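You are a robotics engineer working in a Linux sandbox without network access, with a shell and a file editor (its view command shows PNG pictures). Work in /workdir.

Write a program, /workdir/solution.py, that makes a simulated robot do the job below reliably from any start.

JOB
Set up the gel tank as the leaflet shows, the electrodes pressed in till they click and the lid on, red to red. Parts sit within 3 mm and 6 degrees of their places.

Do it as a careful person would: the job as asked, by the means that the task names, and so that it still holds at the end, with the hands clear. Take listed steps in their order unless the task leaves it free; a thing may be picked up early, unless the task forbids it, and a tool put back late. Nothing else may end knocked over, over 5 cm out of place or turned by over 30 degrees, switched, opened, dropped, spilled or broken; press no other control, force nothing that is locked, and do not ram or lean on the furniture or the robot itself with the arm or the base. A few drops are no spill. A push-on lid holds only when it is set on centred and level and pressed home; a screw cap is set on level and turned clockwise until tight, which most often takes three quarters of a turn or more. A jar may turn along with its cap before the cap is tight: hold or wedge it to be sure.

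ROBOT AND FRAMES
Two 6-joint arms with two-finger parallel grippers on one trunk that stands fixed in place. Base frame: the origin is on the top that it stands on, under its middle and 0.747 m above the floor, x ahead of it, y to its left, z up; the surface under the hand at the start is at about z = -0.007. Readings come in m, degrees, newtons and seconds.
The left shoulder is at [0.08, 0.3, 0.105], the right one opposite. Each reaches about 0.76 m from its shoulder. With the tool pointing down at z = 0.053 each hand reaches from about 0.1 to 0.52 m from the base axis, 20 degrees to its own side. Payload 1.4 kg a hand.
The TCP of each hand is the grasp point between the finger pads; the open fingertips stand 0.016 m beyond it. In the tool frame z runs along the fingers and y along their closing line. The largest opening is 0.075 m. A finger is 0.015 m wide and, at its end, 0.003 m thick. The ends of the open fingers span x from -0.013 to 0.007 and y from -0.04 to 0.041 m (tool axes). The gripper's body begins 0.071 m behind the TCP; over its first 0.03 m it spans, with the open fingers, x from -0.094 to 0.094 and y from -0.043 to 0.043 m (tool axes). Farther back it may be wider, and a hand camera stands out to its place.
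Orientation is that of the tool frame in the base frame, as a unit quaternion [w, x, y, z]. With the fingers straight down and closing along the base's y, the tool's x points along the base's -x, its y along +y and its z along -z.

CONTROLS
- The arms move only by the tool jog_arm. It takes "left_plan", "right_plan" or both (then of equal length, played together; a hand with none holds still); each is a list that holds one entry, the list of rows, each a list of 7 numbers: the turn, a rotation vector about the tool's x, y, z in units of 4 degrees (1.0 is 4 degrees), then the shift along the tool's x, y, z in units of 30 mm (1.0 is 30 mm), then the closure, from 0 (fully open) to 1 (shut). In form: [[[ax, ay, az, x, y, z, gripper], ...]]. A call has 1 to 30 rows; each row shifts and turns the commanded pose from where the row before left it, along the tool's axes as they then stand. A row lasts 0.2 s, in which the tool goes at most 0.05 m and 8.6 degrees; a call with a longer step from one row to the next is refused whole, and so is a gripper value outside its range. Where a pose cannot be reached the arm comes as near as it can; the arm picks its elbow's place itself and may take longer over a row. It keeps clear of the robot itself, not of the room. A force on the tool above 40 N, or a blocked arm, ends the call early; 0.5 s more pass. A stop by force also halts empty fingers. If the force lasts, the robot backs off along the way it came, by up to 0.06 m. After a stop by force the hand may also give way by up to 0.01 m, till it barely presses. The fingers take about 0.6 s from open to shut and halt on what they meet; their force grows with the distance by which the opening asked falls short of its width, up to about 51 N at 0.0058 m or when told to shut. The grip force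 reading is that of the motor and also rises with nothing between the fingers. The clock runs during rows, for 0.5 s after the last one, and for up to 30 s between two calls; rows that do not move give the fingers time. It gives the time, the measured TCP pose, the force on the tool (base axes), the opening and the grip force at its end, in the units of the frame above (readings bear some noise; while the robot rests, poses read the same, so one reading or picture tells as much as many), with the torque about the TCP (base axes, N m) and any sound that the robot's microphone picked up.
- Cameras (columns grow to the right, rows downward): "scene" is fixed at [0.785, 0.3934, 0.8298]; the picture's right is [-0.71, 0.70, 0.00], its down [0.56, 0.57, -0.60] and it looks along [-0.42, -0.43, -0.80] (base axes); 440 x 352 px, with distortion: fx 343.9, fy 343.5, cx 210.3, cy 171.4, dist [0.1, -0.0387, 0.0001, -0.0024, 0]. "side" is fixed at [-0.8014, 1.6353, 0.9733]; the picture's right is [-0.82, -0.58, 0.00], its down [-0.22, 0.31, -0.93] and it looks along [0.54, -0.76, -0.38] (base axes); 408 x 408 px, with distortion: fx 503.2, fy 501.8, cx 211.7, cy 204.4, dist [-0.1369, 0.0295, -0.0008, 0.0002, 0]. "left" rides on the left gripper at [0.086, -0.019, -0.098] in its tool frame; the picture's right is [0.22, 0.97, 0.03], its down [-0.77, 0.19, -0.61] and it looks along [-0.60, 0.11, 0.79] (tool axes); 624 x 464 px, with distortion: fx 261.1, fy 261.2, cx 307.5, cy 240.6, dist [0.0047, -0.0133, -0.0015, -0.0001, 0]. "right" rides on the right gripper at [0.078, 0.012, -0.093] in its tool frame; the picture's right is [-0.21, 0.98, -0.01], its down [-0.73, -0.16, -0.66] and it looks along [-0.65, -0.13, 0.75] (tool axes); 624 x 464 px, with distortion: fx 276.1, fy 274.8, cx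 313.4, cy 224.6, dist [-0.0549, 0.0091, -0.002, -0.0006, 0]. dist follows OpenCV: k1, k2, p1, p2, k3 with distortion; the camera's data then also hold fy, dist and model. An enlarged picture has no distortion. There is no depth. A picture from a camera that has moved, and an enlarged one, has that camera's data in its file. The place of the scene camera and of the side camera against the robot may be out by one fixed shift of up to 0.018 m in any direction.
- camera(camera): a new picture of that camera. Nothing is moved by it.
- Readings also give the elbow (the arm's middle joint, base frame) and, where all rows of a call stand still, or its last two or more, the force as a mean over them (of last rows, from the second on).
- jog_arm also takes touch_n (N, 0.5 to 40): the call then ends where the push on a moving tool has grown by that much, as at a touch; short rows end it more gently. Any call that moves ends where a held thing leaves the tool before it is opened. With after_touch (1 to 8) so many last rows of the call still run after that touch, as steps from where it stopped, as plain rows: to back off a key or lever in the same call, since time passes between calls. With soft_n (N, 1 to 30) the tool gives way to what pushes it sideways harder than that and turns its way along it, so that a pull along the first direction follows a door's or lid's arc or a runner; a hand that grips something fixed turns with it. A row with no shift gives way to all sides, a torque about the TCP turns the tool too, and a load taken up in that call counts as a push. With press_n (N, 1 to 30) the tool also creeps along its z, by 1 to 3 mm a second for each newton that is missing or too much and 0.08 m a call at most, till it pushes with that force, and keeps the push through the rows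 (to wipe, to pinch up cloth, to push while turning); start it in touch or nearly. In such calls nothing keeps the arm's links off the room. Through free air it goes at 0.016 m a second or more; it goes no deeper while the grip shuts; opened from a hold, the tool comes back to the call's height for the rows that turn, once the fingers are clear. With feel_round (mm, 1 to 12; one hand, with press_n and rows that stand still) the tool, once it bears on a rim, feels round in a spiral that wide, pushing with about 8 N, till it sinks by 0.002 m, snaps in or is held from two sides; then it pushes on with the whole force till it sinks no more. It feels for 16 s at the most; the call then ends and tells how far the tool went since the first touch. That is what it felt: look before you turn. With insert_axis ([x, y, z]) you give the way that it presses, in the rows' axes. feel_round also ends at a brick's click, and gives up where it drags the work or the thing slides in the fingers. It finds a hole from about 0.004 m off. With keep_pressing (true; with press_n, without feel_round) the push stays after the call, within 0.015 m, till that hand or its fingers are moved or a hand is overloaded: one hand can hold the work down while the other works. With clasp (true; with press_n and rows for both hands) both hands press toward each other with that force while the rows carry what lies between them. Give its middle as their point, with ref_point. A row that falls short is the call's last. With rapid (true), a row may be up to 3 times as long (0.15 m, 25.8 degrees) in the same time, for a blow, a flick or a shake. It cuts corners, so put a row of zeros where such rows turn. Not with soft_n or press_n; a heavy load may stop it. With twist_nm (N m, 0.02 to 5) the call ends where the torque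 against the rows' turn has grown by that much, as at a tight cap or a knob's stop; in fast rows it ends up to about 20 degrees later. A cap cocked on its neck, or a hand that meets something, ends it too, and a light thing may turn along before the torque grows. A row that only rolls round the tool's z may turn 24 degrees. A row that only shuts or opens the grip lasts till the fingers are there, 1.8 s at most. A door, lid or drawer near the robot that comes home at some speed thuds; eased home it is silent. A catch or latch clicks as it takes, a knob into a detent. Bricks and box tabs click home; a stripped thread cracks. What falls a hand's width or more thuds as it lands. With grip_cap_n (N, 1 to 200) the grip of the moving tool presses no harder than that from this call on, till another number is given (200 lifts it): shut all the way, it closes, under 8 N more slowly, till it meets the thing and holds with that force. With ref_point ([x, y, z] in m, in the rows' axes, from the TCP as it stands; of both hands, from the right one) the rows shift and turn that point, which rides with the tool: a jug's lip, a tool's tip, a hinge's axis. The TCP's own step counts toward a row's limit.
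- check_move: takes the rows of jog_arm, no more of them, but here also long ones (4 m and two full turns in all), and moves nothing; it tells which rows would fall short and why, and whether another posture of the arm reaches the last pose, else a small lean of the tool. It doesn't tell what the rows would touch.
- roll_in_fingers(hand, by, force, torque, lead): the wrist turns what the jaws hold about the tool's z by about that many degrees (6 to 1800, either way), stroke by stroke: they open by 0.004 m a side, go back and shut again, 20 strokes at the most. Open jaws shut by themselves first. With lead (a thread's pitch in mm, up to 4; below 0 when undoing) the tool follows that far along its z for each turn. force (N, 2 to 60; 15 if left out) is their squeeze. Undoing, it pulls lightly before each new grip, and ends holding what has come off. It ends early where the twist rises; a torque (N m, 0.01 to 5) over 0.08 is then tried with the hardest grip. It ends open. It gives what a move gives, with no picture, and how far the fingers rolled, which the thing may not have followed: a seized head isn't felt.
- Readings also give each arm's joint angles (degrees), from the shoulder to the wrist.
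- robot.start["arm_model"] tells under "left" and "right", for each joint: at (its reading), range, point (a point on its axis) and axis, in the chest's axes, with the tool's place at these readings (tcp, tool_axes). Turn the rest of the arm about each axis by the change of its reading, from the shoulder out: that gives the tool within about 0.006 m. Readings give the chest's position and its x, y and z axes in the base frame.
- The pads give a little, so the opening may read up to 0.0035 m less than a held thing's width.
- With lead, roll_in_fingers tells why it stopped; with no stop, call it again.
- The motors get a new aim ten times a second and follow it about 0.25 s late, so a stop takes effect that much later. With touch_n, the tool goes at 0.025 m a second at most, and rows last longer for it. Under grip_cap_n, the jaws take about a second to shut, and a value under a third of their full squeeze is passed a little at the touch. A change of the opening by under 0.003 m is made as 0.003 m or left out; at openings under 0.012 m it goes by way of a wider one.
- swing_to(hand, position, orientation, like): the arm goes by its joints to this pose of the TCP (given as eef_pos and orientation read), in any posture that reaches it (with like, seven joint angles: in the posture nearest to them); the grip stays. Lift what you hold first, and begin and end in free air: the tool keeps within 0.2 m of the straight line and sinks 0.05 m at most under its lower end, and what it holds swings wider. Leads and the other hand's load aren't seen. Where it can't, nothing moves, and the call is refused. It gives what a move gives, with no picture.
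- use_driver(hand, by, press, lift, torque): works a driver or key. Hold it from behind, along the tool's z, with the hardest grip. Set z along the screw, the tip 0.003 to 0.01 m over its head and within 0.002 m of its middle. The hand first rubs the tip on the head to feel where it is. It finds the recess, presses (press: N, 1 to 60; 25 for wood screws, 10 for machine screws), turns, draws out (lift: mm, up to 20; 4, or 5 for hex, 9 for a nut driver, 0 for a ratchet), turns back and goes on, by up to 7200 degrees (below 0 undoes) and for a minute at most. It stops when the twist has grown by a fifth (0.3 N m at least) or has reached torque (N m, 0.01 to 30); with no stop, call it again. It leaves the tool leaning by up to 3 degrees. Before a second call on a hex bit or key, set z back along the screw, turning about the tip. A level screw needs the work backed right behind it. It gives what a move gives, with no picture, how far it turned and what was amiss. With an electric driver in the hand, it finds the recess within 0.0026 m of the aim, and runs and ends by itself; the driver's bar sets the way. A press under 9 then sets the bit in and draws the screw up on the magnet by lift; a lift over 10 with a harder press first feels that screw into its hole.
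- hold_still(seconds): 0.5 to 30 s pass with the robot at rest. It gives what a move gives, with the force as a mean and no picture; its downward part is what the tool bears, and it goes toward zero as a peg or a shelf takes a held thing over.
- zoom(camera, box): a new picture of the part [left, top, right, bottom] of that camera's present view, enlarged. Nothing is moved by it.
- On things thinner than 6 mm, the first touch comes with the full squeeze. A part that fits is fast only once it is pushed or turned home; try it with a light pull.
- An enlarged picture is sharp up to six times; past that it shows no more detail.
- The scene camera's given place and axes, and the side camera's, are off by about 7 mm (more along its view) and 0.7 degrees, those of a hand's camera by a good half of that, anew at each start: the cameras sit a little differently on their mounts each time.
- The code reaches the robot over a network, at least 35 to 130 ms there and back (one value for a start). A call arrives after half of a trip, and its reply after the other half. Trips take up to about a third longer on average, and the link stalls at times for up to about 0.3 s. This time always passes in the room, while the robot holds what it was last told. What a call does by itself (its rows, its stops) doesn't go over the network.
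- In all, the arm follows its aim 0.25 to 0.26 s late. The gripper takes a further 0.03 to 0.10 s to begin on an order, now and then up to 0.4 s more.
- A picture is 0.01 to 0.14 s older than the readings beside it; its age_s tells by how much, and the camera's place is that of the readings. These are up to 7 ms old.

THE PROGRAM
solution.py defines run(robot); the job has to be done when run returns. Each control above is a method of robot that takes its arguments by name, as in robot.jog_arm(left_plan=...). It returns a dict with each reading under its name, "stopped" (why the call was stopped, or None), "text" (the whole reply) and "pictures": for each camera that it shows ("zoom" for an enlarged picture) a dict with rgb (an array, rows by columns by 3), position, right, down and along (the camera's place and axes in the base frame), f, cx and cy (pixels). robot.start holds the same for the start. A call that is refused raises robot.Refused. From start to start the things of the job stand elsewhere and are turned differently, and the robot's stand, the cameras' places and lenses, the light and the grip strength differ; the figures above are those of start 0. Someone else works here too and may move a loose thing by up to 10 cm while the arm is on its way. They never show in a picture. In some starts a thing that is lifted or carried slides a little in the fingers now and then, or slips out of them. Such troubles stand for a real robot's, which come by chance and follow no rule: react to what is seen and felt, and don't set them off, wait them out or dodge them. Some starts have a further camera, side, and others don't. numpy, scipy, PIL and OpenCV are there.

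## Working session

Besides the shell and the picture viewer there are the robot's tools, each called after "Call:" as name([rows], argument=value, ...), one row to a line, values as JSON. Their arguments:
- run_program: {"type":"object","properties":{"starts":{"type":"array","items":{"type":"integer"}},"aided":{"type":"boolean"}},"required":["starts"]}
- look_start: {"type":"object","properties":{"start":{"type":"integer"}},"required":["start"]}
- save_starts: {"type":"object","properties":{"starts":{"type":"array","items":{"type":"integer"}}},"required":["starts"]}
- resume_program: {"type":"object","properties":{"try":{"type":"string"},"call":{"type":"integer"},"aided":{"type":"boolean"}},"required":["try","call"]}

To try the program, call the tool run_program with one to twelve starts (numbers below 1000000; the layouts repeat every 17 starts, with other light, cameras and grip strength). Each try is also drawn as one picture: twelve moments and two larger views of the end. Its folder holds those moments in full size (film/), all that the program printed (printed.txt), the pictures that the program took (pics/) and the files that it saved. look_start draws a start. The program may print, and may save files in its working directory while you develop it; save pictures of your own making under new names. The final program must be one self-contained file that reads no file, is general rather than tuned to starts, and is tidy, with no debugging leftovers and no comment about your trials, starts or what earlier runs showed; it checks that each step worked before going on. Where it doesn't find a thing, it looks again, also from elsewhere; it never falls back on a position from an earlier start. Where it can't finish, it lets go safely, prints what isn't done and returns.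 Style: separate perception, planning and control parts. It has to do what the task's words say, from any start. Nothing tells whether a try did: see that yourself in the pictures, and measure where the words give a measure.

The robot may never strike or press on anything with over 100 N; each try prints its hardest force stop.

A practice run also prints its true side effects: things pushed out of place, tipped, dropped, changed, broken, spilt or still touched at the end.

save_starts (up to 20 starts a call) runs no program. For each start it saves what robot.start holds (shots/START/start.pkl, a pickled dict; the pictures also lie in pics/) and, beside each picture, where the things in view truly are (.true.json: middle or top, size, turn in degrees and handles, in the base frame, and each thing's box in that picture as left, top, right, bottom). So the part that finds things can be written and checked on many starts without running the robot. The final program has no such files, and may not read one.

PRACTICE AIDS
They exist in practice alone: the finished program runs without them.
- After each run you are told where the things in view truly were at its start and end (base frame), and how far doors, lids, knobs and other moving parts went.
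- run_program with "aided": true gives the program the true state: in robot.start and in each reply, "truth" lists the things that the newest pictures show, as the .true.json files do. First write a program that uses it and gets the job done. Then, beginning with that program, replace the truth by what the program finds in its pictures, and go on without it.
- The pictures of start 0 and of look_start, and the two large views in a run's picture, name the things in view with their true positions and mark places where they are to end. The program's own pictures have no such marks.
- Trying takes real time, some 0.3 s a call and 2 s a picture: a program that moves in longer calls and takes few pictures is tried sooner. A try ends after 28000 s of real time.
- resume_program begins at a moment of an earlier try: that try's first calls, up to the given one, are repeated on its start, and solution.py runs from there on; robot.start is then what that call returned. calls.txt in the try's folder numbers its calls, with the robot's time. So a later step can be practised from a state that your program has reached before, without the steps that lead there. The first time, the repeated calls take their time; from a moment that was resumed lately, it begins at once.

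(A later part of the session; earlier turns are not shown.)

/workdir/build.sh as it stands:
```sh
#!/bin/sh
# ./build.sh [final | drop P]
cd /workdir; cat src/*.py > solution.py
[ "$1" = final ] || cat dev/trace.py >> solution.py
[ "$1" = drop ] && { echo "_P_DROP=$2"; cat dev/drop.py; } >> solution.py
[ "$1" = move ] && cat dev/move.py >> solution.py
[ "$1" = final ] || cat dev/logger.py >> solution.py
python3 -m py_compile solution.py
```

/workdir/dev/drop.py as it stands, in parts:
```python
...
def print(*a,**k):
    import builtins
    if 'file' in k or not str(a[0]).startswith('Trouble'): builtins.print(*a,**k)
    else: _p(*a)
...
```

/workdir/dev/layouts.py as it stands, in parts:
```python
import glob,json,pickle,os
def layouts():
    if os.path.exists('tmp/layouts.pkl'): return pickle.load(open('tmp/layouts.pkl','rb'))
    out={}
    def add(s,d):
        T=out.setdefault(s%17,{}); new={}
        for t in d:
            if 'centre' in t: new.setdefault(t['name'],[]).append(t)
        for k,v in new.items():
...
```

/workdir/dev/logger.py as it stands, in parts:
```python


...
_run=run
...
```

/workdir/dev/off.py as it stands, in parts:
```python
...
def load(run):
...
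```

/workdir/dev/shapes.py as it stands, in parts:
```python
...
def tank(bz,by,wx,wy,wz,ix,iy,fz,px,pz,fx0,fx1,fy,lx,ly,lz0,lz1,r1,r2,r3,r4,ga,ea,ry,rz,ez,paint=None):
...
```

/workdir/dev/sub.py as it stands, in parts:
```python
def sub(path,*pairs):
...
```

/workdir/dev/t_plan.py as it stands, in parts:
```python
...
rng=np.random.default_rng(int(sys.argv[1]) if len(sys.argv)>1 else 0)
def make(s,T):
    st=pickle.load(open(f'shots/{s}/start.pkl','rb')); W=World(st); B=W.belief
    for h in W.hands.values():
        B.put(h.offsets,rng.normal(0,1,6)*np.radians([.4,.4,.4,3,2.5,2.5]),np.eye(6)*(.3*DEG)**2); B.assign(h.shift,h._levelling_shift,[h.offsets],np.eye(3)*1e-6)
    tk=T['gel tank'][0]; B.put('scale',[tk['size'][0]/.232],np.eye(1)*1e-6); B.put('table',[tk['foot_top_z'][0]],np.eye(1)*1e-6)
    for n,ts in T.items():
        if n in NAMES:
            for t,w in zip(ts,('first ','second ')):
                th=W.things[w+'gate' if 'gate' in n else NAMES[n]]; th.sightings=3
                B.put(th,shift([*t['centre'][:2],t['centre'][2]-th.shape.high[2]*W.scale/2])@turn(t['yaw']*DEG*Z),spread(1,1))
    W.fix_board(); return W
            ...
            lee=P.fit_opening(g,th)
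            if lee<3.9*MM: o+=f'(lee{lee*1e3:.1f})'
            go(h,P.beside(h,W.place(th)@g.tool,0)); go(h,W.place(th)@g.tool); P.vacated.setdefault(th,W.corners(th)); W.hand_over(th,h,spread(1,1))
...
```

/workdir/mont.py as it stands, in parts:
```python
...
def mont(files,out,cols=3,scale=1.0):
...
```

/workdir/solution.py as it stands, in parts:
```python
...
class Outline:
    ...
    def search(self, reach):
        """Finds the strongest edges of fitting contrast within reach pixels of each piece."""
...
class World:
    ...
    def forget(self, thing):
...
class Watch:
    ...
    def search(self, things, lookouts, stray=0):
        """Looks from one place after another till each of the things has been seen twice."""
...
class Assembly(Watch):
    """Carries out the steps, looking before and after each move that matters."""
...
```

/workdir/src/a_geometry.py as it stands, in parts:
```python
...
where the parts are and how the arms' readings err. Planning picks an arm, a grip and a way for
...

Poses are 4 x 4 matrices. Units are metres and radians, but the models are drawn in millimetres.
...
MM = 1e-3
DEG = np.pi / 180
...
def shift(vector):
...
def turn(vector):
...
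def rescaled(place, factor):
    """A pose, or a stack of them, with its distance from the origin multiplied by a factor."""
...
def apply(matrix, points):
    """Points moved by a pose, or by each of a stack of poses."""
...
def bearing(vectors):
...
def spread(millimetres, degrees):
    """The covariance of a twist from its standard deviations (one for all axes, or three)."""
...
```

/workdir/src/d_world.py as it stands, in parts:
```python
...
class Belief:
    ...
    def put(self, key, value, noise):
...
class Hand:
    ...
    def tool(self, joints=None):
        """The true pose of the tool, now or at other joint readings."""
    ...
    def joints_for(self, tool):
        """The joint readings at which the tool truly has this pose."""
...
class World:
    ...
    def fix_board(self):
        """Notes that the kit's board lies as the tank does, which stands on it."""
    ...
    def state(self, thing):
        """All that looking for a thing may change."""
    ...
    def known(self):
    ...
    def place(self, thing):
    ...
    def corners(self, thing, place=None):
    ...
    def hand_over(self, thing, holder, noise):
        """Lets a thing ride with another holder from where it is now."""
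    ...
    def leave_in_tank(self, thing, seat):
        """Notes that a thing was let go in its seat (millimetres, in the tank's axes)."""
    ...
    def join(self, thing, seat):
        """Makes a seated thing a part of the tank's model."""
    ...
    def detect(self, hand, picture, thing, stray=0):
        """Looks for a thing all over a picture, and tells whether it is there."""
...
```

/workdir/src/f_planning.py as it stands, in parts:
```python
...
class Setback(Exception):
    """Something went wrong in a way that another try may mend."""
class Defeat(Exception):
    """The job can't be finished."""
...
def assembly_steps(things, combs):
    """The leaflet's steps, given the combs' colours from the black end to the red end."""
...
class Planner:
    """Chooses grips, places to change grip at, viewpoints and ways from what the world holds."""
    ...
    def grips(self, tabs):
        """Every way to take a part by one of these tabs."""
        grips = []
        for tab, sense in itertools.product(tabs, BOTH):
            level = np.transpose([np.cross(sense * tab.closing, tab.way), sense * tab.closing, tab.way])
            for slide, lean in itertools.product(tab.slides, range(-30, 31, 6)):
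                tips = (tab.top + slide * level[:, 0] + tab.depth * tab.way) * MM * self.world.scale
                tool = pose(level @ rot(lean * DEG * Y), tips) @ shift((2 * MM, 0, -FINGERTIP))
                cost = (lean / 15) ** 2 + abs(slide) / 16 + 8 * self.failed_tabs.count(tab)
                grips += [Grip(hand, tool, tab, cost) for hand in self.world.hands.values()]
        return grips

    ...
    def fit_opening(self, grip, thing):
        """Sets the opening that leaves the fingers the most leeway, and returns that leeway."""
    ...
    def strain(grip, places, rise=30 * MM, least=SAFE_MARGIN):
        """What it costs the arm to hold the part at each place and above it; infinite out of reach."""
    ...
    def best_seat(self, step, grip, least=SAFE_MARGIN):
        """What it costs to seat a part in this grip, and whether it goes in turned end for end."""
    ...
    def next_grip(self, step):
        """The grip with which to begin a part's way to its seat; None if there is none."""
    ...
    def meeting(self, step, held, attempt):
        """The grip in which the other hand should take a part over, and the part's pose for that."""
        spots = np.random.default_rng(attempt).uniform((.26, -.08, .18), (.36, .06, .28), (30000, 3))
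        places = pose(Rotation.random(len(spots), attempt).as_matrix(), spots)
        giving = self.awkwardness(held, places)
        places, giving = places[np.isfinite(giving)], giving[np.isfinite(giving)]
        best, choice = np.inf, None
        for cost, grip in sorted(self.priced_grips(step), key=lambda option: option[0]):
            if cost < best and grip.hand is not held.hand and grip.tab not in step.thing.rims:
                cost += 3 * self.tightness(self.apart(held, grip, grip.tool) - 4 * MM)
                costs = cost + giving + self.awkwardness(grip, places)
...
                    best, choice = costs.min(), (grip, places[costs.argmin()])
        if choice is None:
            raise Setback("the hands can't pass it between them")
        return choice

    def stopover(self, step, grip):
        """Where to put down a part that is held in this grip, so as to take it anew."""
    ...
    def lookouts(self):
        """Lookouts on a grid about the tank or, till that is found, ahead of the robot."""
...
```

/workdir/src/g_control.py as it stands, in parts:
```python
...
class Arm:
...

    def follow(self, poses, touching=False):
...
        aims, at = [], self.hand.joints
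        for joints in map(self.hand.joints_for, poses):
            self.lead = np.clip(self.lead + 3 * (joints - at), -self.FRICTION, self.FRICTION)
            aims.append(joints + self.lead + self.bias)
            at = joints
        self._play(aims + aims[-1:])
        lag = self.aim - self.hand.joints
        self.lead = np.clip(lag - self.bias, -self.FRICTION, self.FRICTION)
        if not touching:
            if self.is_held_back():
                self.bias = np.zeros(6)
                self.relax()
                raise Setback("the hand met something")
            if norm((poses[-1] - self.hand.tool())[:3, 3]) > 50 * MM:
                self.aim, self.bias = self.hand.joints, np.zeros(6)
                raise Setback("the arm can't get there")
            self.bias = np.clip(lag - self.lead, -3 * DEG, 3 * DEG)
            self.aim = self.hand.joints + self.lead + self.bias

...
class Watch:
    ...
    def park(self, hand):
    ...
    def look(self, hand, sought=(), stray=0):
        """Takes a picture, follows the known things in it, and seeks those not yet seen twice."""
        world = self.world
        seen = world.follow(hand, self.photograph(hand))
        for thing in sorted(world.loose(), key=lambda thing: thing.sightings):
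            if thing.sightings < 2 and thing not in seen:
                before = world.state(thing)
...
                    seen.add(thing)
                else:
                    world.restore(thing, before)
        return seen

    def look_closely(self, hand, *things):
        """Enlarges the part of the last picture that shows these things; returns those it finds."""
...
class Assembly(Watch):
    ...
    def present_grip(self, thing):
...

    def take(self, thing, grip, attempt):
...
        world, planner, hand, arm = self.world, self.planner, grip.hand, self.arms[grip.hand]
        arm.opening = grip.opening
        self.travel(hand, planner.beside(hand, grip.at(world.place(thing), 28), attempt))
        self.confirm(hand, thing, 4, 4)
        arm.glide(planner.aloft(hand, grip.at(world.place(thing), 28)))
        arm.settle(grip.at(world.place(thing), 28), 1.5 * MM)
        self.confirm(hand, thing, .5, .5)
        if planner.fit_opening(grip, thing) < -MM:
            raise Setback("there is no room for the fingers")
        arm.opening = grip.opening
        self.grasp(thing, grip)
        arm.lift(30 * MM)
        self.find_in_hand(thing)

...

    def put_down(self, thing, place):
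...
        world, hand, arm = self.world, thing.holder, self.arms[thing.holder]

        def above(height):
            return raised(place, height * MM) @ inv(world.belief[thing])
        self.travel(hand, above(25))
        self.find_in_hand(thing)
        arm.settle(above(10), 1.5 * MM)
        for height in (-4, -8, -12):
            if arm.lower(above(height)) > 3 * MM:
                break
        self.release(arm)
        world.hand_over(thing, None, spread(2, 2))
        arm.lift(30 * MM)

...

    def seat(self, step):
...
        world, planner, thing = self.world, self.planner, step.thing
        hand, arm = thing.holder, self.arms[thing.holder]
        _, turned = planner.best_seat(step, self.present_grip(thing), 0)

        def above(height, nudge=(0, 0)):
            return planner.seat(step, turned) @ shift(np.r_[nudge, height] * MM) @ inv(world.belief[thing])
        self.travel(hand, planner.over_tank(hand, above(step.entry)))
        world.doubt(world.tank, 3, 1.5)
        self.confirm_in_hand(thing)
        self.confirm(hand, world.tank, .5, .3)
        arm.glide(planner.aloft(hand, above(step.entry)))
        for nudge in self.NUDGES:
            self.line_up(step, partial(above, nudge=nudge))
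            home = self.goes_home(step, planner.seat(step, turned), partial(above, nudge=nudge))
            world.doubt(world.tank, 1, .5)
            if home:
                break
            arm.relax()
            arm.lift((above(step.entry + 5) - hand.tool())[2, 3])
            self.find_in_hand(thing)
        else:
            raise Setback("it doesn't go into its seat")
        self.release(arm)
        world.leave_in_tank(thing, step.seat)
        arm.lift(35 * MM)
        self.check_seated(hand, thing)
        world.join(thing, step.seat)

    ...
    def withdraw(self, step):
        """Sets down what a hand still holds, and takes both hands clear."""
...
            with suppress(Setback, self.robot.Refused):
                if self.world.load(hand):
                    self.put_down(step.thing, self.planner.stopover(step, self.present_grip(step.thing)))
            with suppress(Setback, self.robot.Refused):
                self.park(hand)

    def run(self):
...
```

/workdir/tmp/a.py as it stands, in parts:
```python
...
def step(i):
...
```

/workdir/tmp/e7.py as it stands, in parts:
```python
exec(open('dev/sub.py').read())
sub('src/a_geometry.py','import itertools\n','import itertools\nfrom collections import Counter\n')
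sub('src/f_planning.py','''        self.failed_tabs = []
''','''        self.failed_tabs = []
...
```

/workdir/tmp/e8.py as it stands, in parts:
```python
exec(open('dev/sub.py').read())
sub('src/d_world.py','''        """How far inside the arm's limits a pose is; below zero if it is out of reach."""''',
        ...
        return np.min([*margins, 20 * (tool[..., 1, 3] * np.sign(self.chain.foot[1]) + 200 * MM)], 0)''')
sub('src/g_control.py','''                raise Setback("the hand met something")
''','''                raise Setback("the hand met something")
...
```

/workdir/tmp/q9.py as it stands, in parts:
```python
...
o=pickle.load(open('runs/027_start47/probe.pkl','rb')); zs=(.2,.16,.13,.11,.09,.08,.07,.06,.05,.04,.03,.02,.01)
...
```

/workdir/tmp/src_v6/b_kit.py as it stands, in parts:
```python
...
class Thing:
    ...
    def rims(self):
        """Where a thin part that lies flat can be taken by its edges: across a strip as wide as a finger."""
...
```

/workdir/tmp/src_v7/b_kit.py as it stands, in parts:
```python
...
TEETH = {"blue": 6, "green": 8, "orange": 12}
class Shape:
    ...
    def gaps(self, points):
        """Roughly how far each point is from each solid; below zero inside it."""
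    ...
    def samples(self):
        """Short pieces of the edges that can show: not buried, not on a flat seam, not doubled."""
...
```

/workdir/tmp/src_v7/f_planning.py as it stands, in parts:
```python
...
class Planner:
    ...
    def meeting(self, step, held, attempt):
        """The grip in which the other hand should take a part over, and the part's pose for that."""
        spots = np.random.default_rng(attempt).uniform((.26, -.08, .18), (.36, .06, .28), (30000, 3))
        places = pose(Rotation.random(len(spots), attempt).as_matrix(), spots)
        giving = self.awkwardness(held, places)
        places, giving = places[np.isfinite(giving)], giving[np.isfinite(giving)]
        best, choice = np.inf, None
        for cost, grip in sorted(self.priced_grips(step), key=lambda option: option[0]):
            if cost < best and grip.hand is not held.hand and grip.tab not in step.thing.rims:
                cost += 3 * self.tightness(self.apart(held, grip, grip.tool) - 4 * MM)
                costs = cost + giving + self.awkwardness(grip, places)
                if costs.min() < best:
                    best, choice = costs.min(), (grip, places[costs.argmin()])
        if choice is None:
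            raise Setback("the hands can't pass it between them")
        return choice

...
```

```bash
cd /workdir; export OMP_NUM_THREADS=1; cat > tmp/e9.py <<'E'
exec(open('dev/sub.py').read())
sub('src/a_geometry.py','''each part. Control carries that out, looks at the result and tries again where it has to.
''','''each part. Control carries that out, looks at the result and tries again where it has to. A part
that has fallen over is picked up as it lies and righted by passing it from hand to hand.
''')
sub('src/g_control.py','''                before = world.state(thing)
                if world.detect(hand, self.picture, thing, stray * (thing in sought)) and self.look_closely(hand, thing):
''','''                before = world.state(thing)
                detected = world.detect(hand, self.picture, thing, stray if thing in sought else 0)
                if detected and self.look_closely(hand, thing):
''',
'''        """Sets down what a hand still holds, and takes both hands clear."""
        for _, hand in itertools.product(range(2), self.arms):
            with suppress(Setback, self.robot.Refused):
                if self.world.load(hand):
                    self.put_down(step.thing, self.planner.stopover(step, self.present_grip(step.thing)))
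                self.park(hand)
''','''        """Sets down what a hand still holds, and takes both hands clear."""
        for _, hand in itertools.product(range(3), self.arms):
            with suppress(Setback, self.robot.Refused):
                if self.world.load(hand):
                    self.put_down(step.thing, self.planner.stopover(step, self.present_grip(step.thing)))
            with suppress(Setback, self.robot.Refused):
                self.park(hand)
''',
'''    def follow(self, poses, touching=False):
''','''    def follow(self, poses, touching=False):
        """Goes through these poses. Unless a touch is meant, being kept from the last is a setback."""
''',
'''    def take(self, thing, grip, attempt):
''','''    def take(self, thing, grip, attempt):
        """Looks at a part from the side and from above, grips it and lifts it."""
''',
'''    def put_down(self, thing, place):
''','''    def put_down(self, thing, place):
        """Lowers a held part till the table bears it, and lets go."""
''',
'''    def seat(self, step):
''','''    def seat(self, step):
        """Carries a held part to the tank, puts it into its seat and lets go."""
''')
sub('src/f_planning.py','if costs.min() < best:','if costs.min(initial=np.inf) < best:')
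E
python3 tmp/e9.py; ./build.sh; python3 - <<'E'
exec(open('dev/off.py').read())
ims=[]
for run,i in (('029_start81',39),('029_start83',46),('029_start84',48),('029_start85',56)):
    L=load(run); ims+= [np.ascontiguousarray(L[k][2]['pictures']['zoom']['rgb'][::-1,::-1,::-1]) for k in (i,)]
mont(ims,'tmp/m.png',2,1.)
E
```

```text
(no output)
```

View /workdir/tmp/m.png

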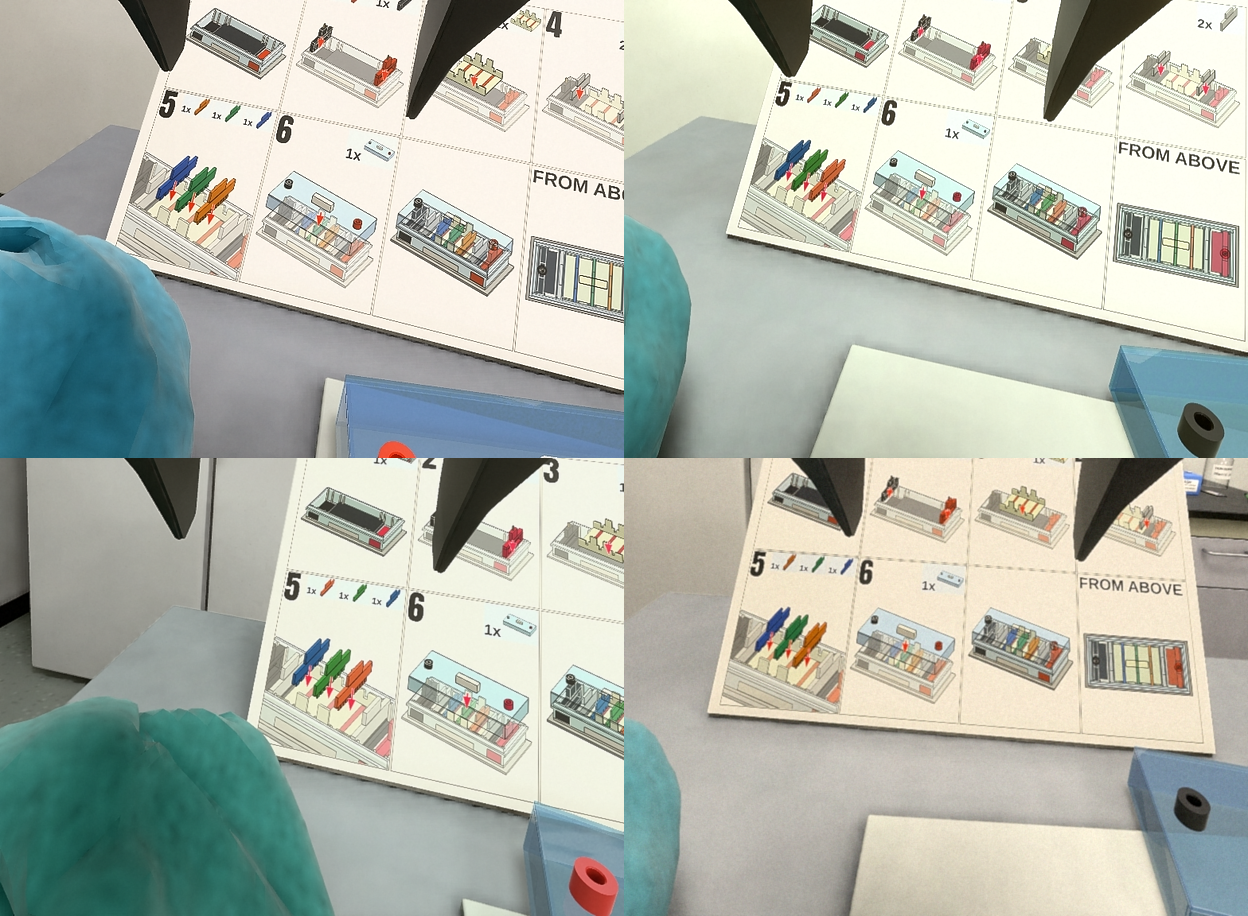

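```bash
cd /workdir; export OMP_NUM_THREADS=1; cat > dev/t_synth.py <<'E'
__name__='x'
exec(open('dev/t_plan.py').read())
LL={s:T for s,T in layouts().items() if 'gel tank' in T}
REL={}
for s,T in LL.items():
    W=make(s,T)
    if all(t.sightings for t in W.things.values()): REL[s]={n:rescaled(inv(W.place(W.tank))@W.place(t),1/W.scale) for n,t in W.things.items()}
def synth():
    s=rng.choice(list(REL)); W=make(s,LL[s]); B=W.belief
    x=rng.uniform(.22,.31); tank=shift([x,rng.uniform(-.23,-.04),W.table])@turn((-90+(x-.262)*170+rng.normal(0,2.5))*DEG*Z)
    B.put(W.tank,tank,spread(1,1)); W.fix_board(); P=Planner(W)
    for t in W.things.values(): t.sightings=3*(t is W.tank)
    for grp,(mm,dg) in dict(electrode=(3,4),comb=(3,4),gate=(4,8),lid=(15,8),tray=(25,180)).items():
        ths=[t for n,t in W.things.items() if grp in n]
        for t in ths: t.sightings=3
        for k in range(200):
            R=REL[rng.choice(list(REL))]
            for t in ths: B.put(t,tank@shift(np.r_[rng.normal(0,mm,2)*MM*(j:=k<100 and (grp in('lid','tray') or rng.random()<.5)),0])@rescaled(R[t.name],W.scale)@turn((rng.normal(0,dg)*j+180*(rng.random()<.3))*DEG*Z),spread(1,1))
            if k>=100 or all(min(o.shape.gaps(apply(inv(W.place(o))@W.place(t),t.shape.samples.point*W.scale)/W.scale).min() for o in W.known() if o is not t)>6*MM for t in ths): break
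    return W,P
for n in range(int(sys.argv[2])):
    W,P=synth(); B=W.belief; out=[]
    for step in assembly_steps(W.things,list(TEETH)):
        th=step.thing; p=W.place(th); o=''
        try:
            for leg in range(5):
                g=P.next_grip(step)
                if g is None: raise Setback('no grip')
                h=g.hand; lee=P.fit_opening(g,th); h.opening=g.opening
                if lee<1.9*MM: o+=f'(lee{lee*1e3:.1f})'
                h.joints=h.joints_for(W.place(th)@g.tool); P.vacated.setdefault(th,W.corners(th)); W.hand_over(th,h,spread(1,1))
                if np.isfinite(P.best_seat(step,g,0)[0]): break
                pl=P.stopover(step,g); h.joints=h.joints_for(pl@g.tool); W.hand_over(th,None,spread(1,1))
            if leg>1: o+=f' legs{leg}'
        except Setback as e: o+=' FAIL '+str(e)
        W.leave_in_tank(th,step.seat); W.join(th,step.seat)
        if o: out.append(f'{th.name}{(p[:2,3]*1e3).round()}{bearing(p[:3,0])/DEG:.0f} {o}')
    if out: print(n,(W.place(W.tank)[:2,3]*1e3).round(),out,flush=True)
print('done')
E
(timeout 560 python3 dev/t_synth.py 1 45 > tmp/s1.txt 2>&1 & timeout 560 python3 dev/t_synth.py 2 45 > tmp/s2.txt 2>&1; wait); cat tmp/s1.txt tmp/s2.txt | cut -c1-200
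```

```text
done
3 [ 287. -225.] ['tray[ 574. -618.]-156  FAIL no grip']
done
```

```bash
cd /workdir; export OMP_NUM_THREADS=1; cat > dev/t_far.py <<'E'
__name__='x'
exec(open('dev/t_plan.py').read())
exec(open('src/f_planning.py').read().replace('range(-30, 31, 6)',sys.argv[2]))
LL=layouts(); W=make(3,LL[3]); P=Planner(W); step=assembly_steps(W.things,list(TEETH))[2]; th=step.thing
for r in (.54,.56,.58,.60,.62,.64):
    o=''
    for yaw in range(0,180,15):
        W.belief.put(th,shift([.06+r*np.cos(.4),-.3-r*np.sin(.4),W.table-.007])@turn((yaw*DEG-.4)*Z),spread(1,1))
        g=P.next_grip(step)
        o+='   --' if g is None else ' %3.0f%s'%(np.degrees(np.arccos(min(1,g.tool[:3,2]@g.tab.way))),' ' if g.tab in th.tabs else 'r')
    print(r,o,flush=True)
E
(python3 dev/t_far.py 1 'range(-30,31,6)' > tmp/s1.txt 2>&1 & python3 dev/t_far.py 1 'range(-48,49,6)' > tmp/s2.txt 2>&1; wait); cat tmp/s1.txt tmp/s2.txt
```

```text
0.54   24   18   18   18   12   12   18r  12   18   18   18   18 
0.56   24   24   24   24   18   30   24r  30   18   24   24   24 
0.58   30   30   30   30   18   30r  24r  30r  18   30   30   30 
0.6    --  30   30    --  30   30r  30r  30r  30    --  30   30 
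0.62    --   --   --   --   --   --  30r   --   --   --   --   --
0.64    --   --   --   --   --   --   --   --   --   --   --   --
0.54   24   18   18   18   12   12   18r  12   18   18   18   18 
0.56   24   24   24   24   18   30   24r  30   18   24   24   24 
0.58   30   30   30   30   18   30r  24r  30r  18   30   30   30 
0.6   36   30   30   36   30   30r  30r  30r  30   36   30   30 
0.62   36   36   36   48r  36   36r  36r  36r  36   48r  36   36 
0.64   42   42   42   48   42r  42r  36r  42r  48   48   42   42 
```

```bash
cd /workdir; export OMP_NUM_THREADS=1; cat > tmp/e10.py <<'E'
exec(open('dev/sub.py').read())
sub('src/f_planning.py','''        """Every way to take a part by one of these tabs."""''','''        """Every way to take a part by one of these tabs. A very slanted hand is a last resort."""''',
'range(-30, 31, 6)','range(-42, 43, 6)',
'cost = (lean / 15) ** 2 + abs(slide) / 16 + 8','cost = (lean / 15) ** 2 + 30 * (abs(lean) > 30) + abs(slide) / 16 + 8')
E
python3 tmp/e10.py; cat > dev/far.py <<'E'


# ---- development: put the tray far away first ----
_complete0=Assembly.complete; _rng=np.random.default_rng()
def _complete(s,step):
    th,W,P=step.thing,s.world,s.planner
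    if 'gate' in th.name: raise Defeat('enough')
    if th.name=='tray':
        while True:
            r=_rng.uniform(.595,.62); pl=shift([.06+r*np.cos(.42),-.3-r*np.sin(.42),W.table-.007])@turn(_rng.uniform(0,6.28)*Z)
            c,g=min(((g.cost+P.strain(g,pl)+P.strain(g,W.place(th)),g) for g in P.grips(th.tabs+th.rims[::2])),key=lambda o:o[0])
            if np.isfinite(c) and P.fit_opening(g,th)>.002: break
        s.take(th,g,0); s.put_down(th,pl); s.park(g.hand); W.forget(th); del W.last_seen[th]
        s.search([th],itertools.islice(P.lookouts(),12))
    _complete0(s,step)
Assembly.complete=_complete
E
sed -i 's|^\[ "$1" = move \].*|&\n[ "$1" = far ] \&\& cat dev/far.py >> solution.py|' build.sh; ./build.sh far
```

```text
(no output)
```

Call:
run_program(starts=[105,122,88], aided=true)

```text
start 105: the program ran to its end; ended at 313 s after 222 calls; force stops 0; side effects: none; picture: runs/033_start105/film.png
truly, at the start (base frame, m): gel tray middle [0.561, -0.551, 0.014], turned 154.0 degrees; casting gate middle [0.422, -0.433, 0.023], turned 63.0 degrees; casting gate middle [0.434, -0.481, 0.023], turned 95.0 degrees; blue gel comb middle [0.3, -0.435, 0.024], turned -85.0 degrees; green gel comb middle [0.296, -0.355, 0.02], turned 95.0 degrees; orange gel comb middle [0.278, -0.381, 0.02], turned -93.0 degrees; gel tank lid middle [0.388, 0.091, 0.027], turned 95.0 degrees; black electrode middle [0.258, 0.092, 0.036], turned -85.0 degrees; red electrode middle [0.263, 0.028, 0.036], turned 95.0 degrees; teal lab t-shirt middle [0.295, 0.36, 0.038], its own corners (two of the hem, then the upper outer ends) [[0.329, 0.461, -0.006], [0.313, 0.428, -0.007], [0.247, 0.454, 0.022], [0.261, 0.453, -0.004]], the middle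 of its top edge [0.278, 0.3, 0.071], 12% lying open; gel tank leaflet middle [0.576, 0.185, 0.125], turned -89.0 degrees; orange tube case middle [0.406, -0.619, -0.182], turned 46.0 degrees; manifold base middle [0.56, 0.098, -0.152], turned -85.0 degrees; vacuum manifold kit board middle [0.495, 0.102, -0.182], turned -85.0 degrees
truly, at the end (base frame, m): gel tray middle [0.286, -0.16, 0.046], turned -85.0 degrees; casting gate middle [0.422, -0.433, 0.023], turned 63.0 degrees; casting gate middle [0.434, -0.481, 0.023], turned 95.0 degrees; blue gel comb middle [0.3, -0.435, 0.024], turned -85.0 degrees; green gel comb middle [0.296, -0.355, 0.02], turned 95.0 degrees; orange gel comb middle [0.278, -0.381, 0.02], turned -93.0 degrees; gel tank lid middle [0.388, 0.091, 0.027], turned 95.0 degrees; black electrode middle [0.278, -0.07, 0.048], turned 94.0 degrees; red electrode middle [0.292, -0.251, 0.048], turned 94.0 degrees; teal lab t-shirt middle [0.295, 0.36, 0.037], its own corners (two of the hem, then the upper outer ends) [[0.329, 0.461, -0.006], [0.313, 0.428, -0.007], [0.248, 0.453, 0.022], [0.261, 0.453, -0.004]], the middle of its top edge [0.278, 0.3, 0.07], 12% lying open; gel tank middle [0.285, -0.161, 0.025], turned -85.0 degrees; gel tank kit board middle [0.34, -0.157, 0.008], turned -85.0 degrees; gel tank leaflet middle [0.576, 0.185, 0.125], turned -89.0 degrees
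Not done, because enough. Not in place: lid, blue comb, green comb, orange comb, first gate, second gate.
calls 223 cpu 33

start 122: the program ran to its end; ended at 282 s after 217 calls; force stops 0; side effects: none; picture: runs/033_start122/film.png
truly, at the start (base frame, m): gel tray middle [0.561, -0.551, 0.014], turned 154.0 degrees; casting gate middle [0.422, -0.433, 0.023], turned 63.0 degrees; casting gate middle [0.434, -0.481, 0.023], turned 95.0 degrees; blue gel comb middle [0.3, -0.435, 0.024], turned -85.0 degrees; green gel comb middle [0.296, -0.355, 0.02], turned 95.0 degrees; orange gel comb middle [0.278, -0.381, 0.02], turned -93.0 degrees; gel tank lid middle [0.388, 0.091, 0.027], turned 95.0 degrees; black electrode middle [0.258, 0.092, 0.036], turned -85.0 degrees; red electrode middle [0.263, 0.028, 0.036], turned 95.0 degrees; teal lab t-shirt middle [0.295, 0.36, 0.038], its own corners (two of the hem, then the upper outer ends) [[0.329, 0.461, -0.006], [0.313, 0.428, -0.007], [0.247, 0.454, 0.023], [0.261, 0.453, -0.004]], the middle of its top edge [0.278, 0.3, 0.071], 12% lying open; gel tank leaflet middle [0.576, 0.185, 0.125], turned -89.0 degrees; manifold base middle [0.56, 0.098, -0.152], turned -85.0 degrees; vacuum manifold kit board middle [0.495, 0.102, -0.182], turned -85.0 degrees
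truly, at the end (base frame, m): gel tray middle [0.284, -0.161, 0.046], turned -85.0 degrees; casting gate middle [0.422, -0.433, 0.023], turned 63.0 degrees; casting gate middle [0.434, -0.481, 0.023], turned 95.0 degrees; blue gel comb middle [0.3, -0.435, 0.024], turned -85.0 degrees; green gel comb middle [0.296, -0.355, 0.02], turned 95.0 degrees; orange gel comb middle [0.278, -0.381, 0.02], turned -93.0 degrees; gel tank lid middle [0.388, 0.091, 0.027], turned 95.0 degrees; black electrode middle [0.278, -0.07, 0.048], turned 95.0 degrees; red electrode middle [0.292, -0.251, 0.048], turned 94.0 degrees; teal lab t-shirt middle [0.295, 0.36, 0.038], its own corners (two of the hem, then the upper outer ends) [[0.329, 0.461, -0.006], [0.313, 0.428, -0.007], [0.248, 0.454, 0.022], [0.261, 0.453, -0.004]], the middle of its top edge [0.278, 0.3, 0.071], 12% lying open; gel tank middle [0.285, -0.161, 0.025], turned -85.0 degrees; gel tank kit board middle [0.34, -0.156, 0.008], turned -85.0 degrees; gel tank leaflet middle [0.576, 0.185, 0.125], turned -89.0 degrees
Not done, because enough. Not in place: lid, blue comb, green comb, orange comb, first gate, second gate.
calls 218 cpu 25

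start 88: the program ran to its end; ended at 159 s after 120 calls; force stops 0; side effects: none; picture: runs/033_start88/film.png
truly, at the start (base frame, m): gel tray middle [0.561, -0.551, 0.014], turned 154.0 degrees; casting gate middle [0.422, -0.433, 0.023], turned 63.0 degrees; casting gate middle [0.434, -0.481, 0.023], turned 95.0 degrees; blue gel comb middle [0.3, -0.435, 0.024], turned -85.0 degrees; green gel comb middle [0.296, -0.355, 0.02], turned 95.0 degrees; orange gel comb middle [0.278, -0.381, 0.02], turned -93.0 degrees; gel tank lid middle [0.388, 0.091, 0.027], turned 95.0 degrees; black electrode middle [0.258, 0.092, 0.036], turned -85.0 degrees; red electrode middle [0.263, 0.028, 0.036], turned 95.0 degrees; teal lab t-shirt middle [0.295, 0.36, 0.038], its own corners (two of the hem, then the upper outer ends) [[0.329, 0.461, -0.006], [0.313, 0.428, -0.007], [0.247, 0.454, 0.023], [0.261, 0.453, -0.004]], the middle of its top edge [0.278, 0.3, 0.071], 12% lying open; gel tank leaflet middle [0.576, 0.185, 0.125], turned -89.0 degrees; small gel pack middle [0.2, -0.62, -0.184]; yellow tube case middle [0.306, -0.619, -0.182], turned -81.0 degrees
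truly, at the end (base frame, m): gel tray middle [0.561, -0.551, 0.014], turned 154.0 degrees; casting gate middle [0.422, -0.433, 0.023], turned 63.0 degrees; casting gate middle [0.434, -0.481, 0.023], turned 95.0 degrees; blue gel comb middle [0.3, -0.435, 0.024], turned -85.0 degrees; green gel comb middle [0.296, -0.355, 0.02], turned 95.0 degrees; orange gel comb middle [0.278, -0.381, 0.02], turned -93.0 degrees; gel tank lid middle [0.388, 0.091, 0.027], turned 95.0 degrees; black electrode middle [0.278, -0.07, 0.048], turned -85.0 degrees; red electrode middle [0.292, -0.251, 0.048], turned 95.0 degrees; teal lab t-shirt middle [0.295, 0.36, 0.038], its own corners (two of the hem, then the upper outer ends) [[0.329, 0.461, -0.006], [0.313, 0.428, -0.007], [0.248, 0.454, 0.022], [0.261, 0.453, -0.004]], the middle of its top edge [0.278, 0.3, 0.071], 12% lying open; gel tank middle [0.285, -0.161, 0.025], turned -85.0 degrees; gel tank kit board middle [0.34, -0.157, 0.008], turned -85.0 degrees; gel tank leaflet middle [0.576, 0.185, 0.125], turned -89.0 degrees
Not done, because the tray has moved. Not in place: tray, lid, blue comb, green comb, orange comb, first gate, second gate.
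calls 121 cpu 26
```

```bash
cd /workdir; for s in 105 122 88; do grep -E "tray" runs/033_start$s/trace.txt | grep -E "TAKE|PUT|found|GRASP|HOME|moved" | cut -c1-60 | tr -s ' ' | tr '\n' ';'; echo; done; cp -r src tmp/src_v8; ./build.sh
```

```text
20 found tray [ 525. -542. -2.] -119 up [-0.02 0.04 1.;23 found tray [ 559. -552. -4.] 64 up [-0. -0.01 1. ;137 TAKE tray right lean -30 open 18 [ 562. -550. -7.];154 PUT tray [ 618. -549. -7.] 0;171 found tray [ 613. -545. -3.] 90 up [-0.01 -0. 1. ;175 TAKE tray right lean -30 open 18 [ 616. -547. -5.];216 HOME tray [-0.5 -0.5 -0.2 -0.1 -0. -0. ] scale 0.996;
22 found tray [ 558. -551. -4.] 64 up [-0.01 -0.01 1. ;127 TAKE tray right lean -30 open 18 [ 564. -552. -8.];153 PUT tray [ 608. -545. -8.] -44;171 found tray [ 604. -542. -3.] 46 up [-0. -0.02 1. ;174 TAKE tray right lean -30 open 18 [ 608. -543. -6.];211 HOME tray [ 0.6 0.1 0.2 -0.1 -0.2 0. ] scale 0.998;
22 found tray [ 546. -550. 1.] 64 up [-0.03 -0.01 1. ;115 TAKE tray right lean -30 open 18 [ 562. -551. -9.];117 found tray [ 563. -552. -6.] -116 up [0. 0.01 1. ;119 ! take Setback('the tray has moved');
```

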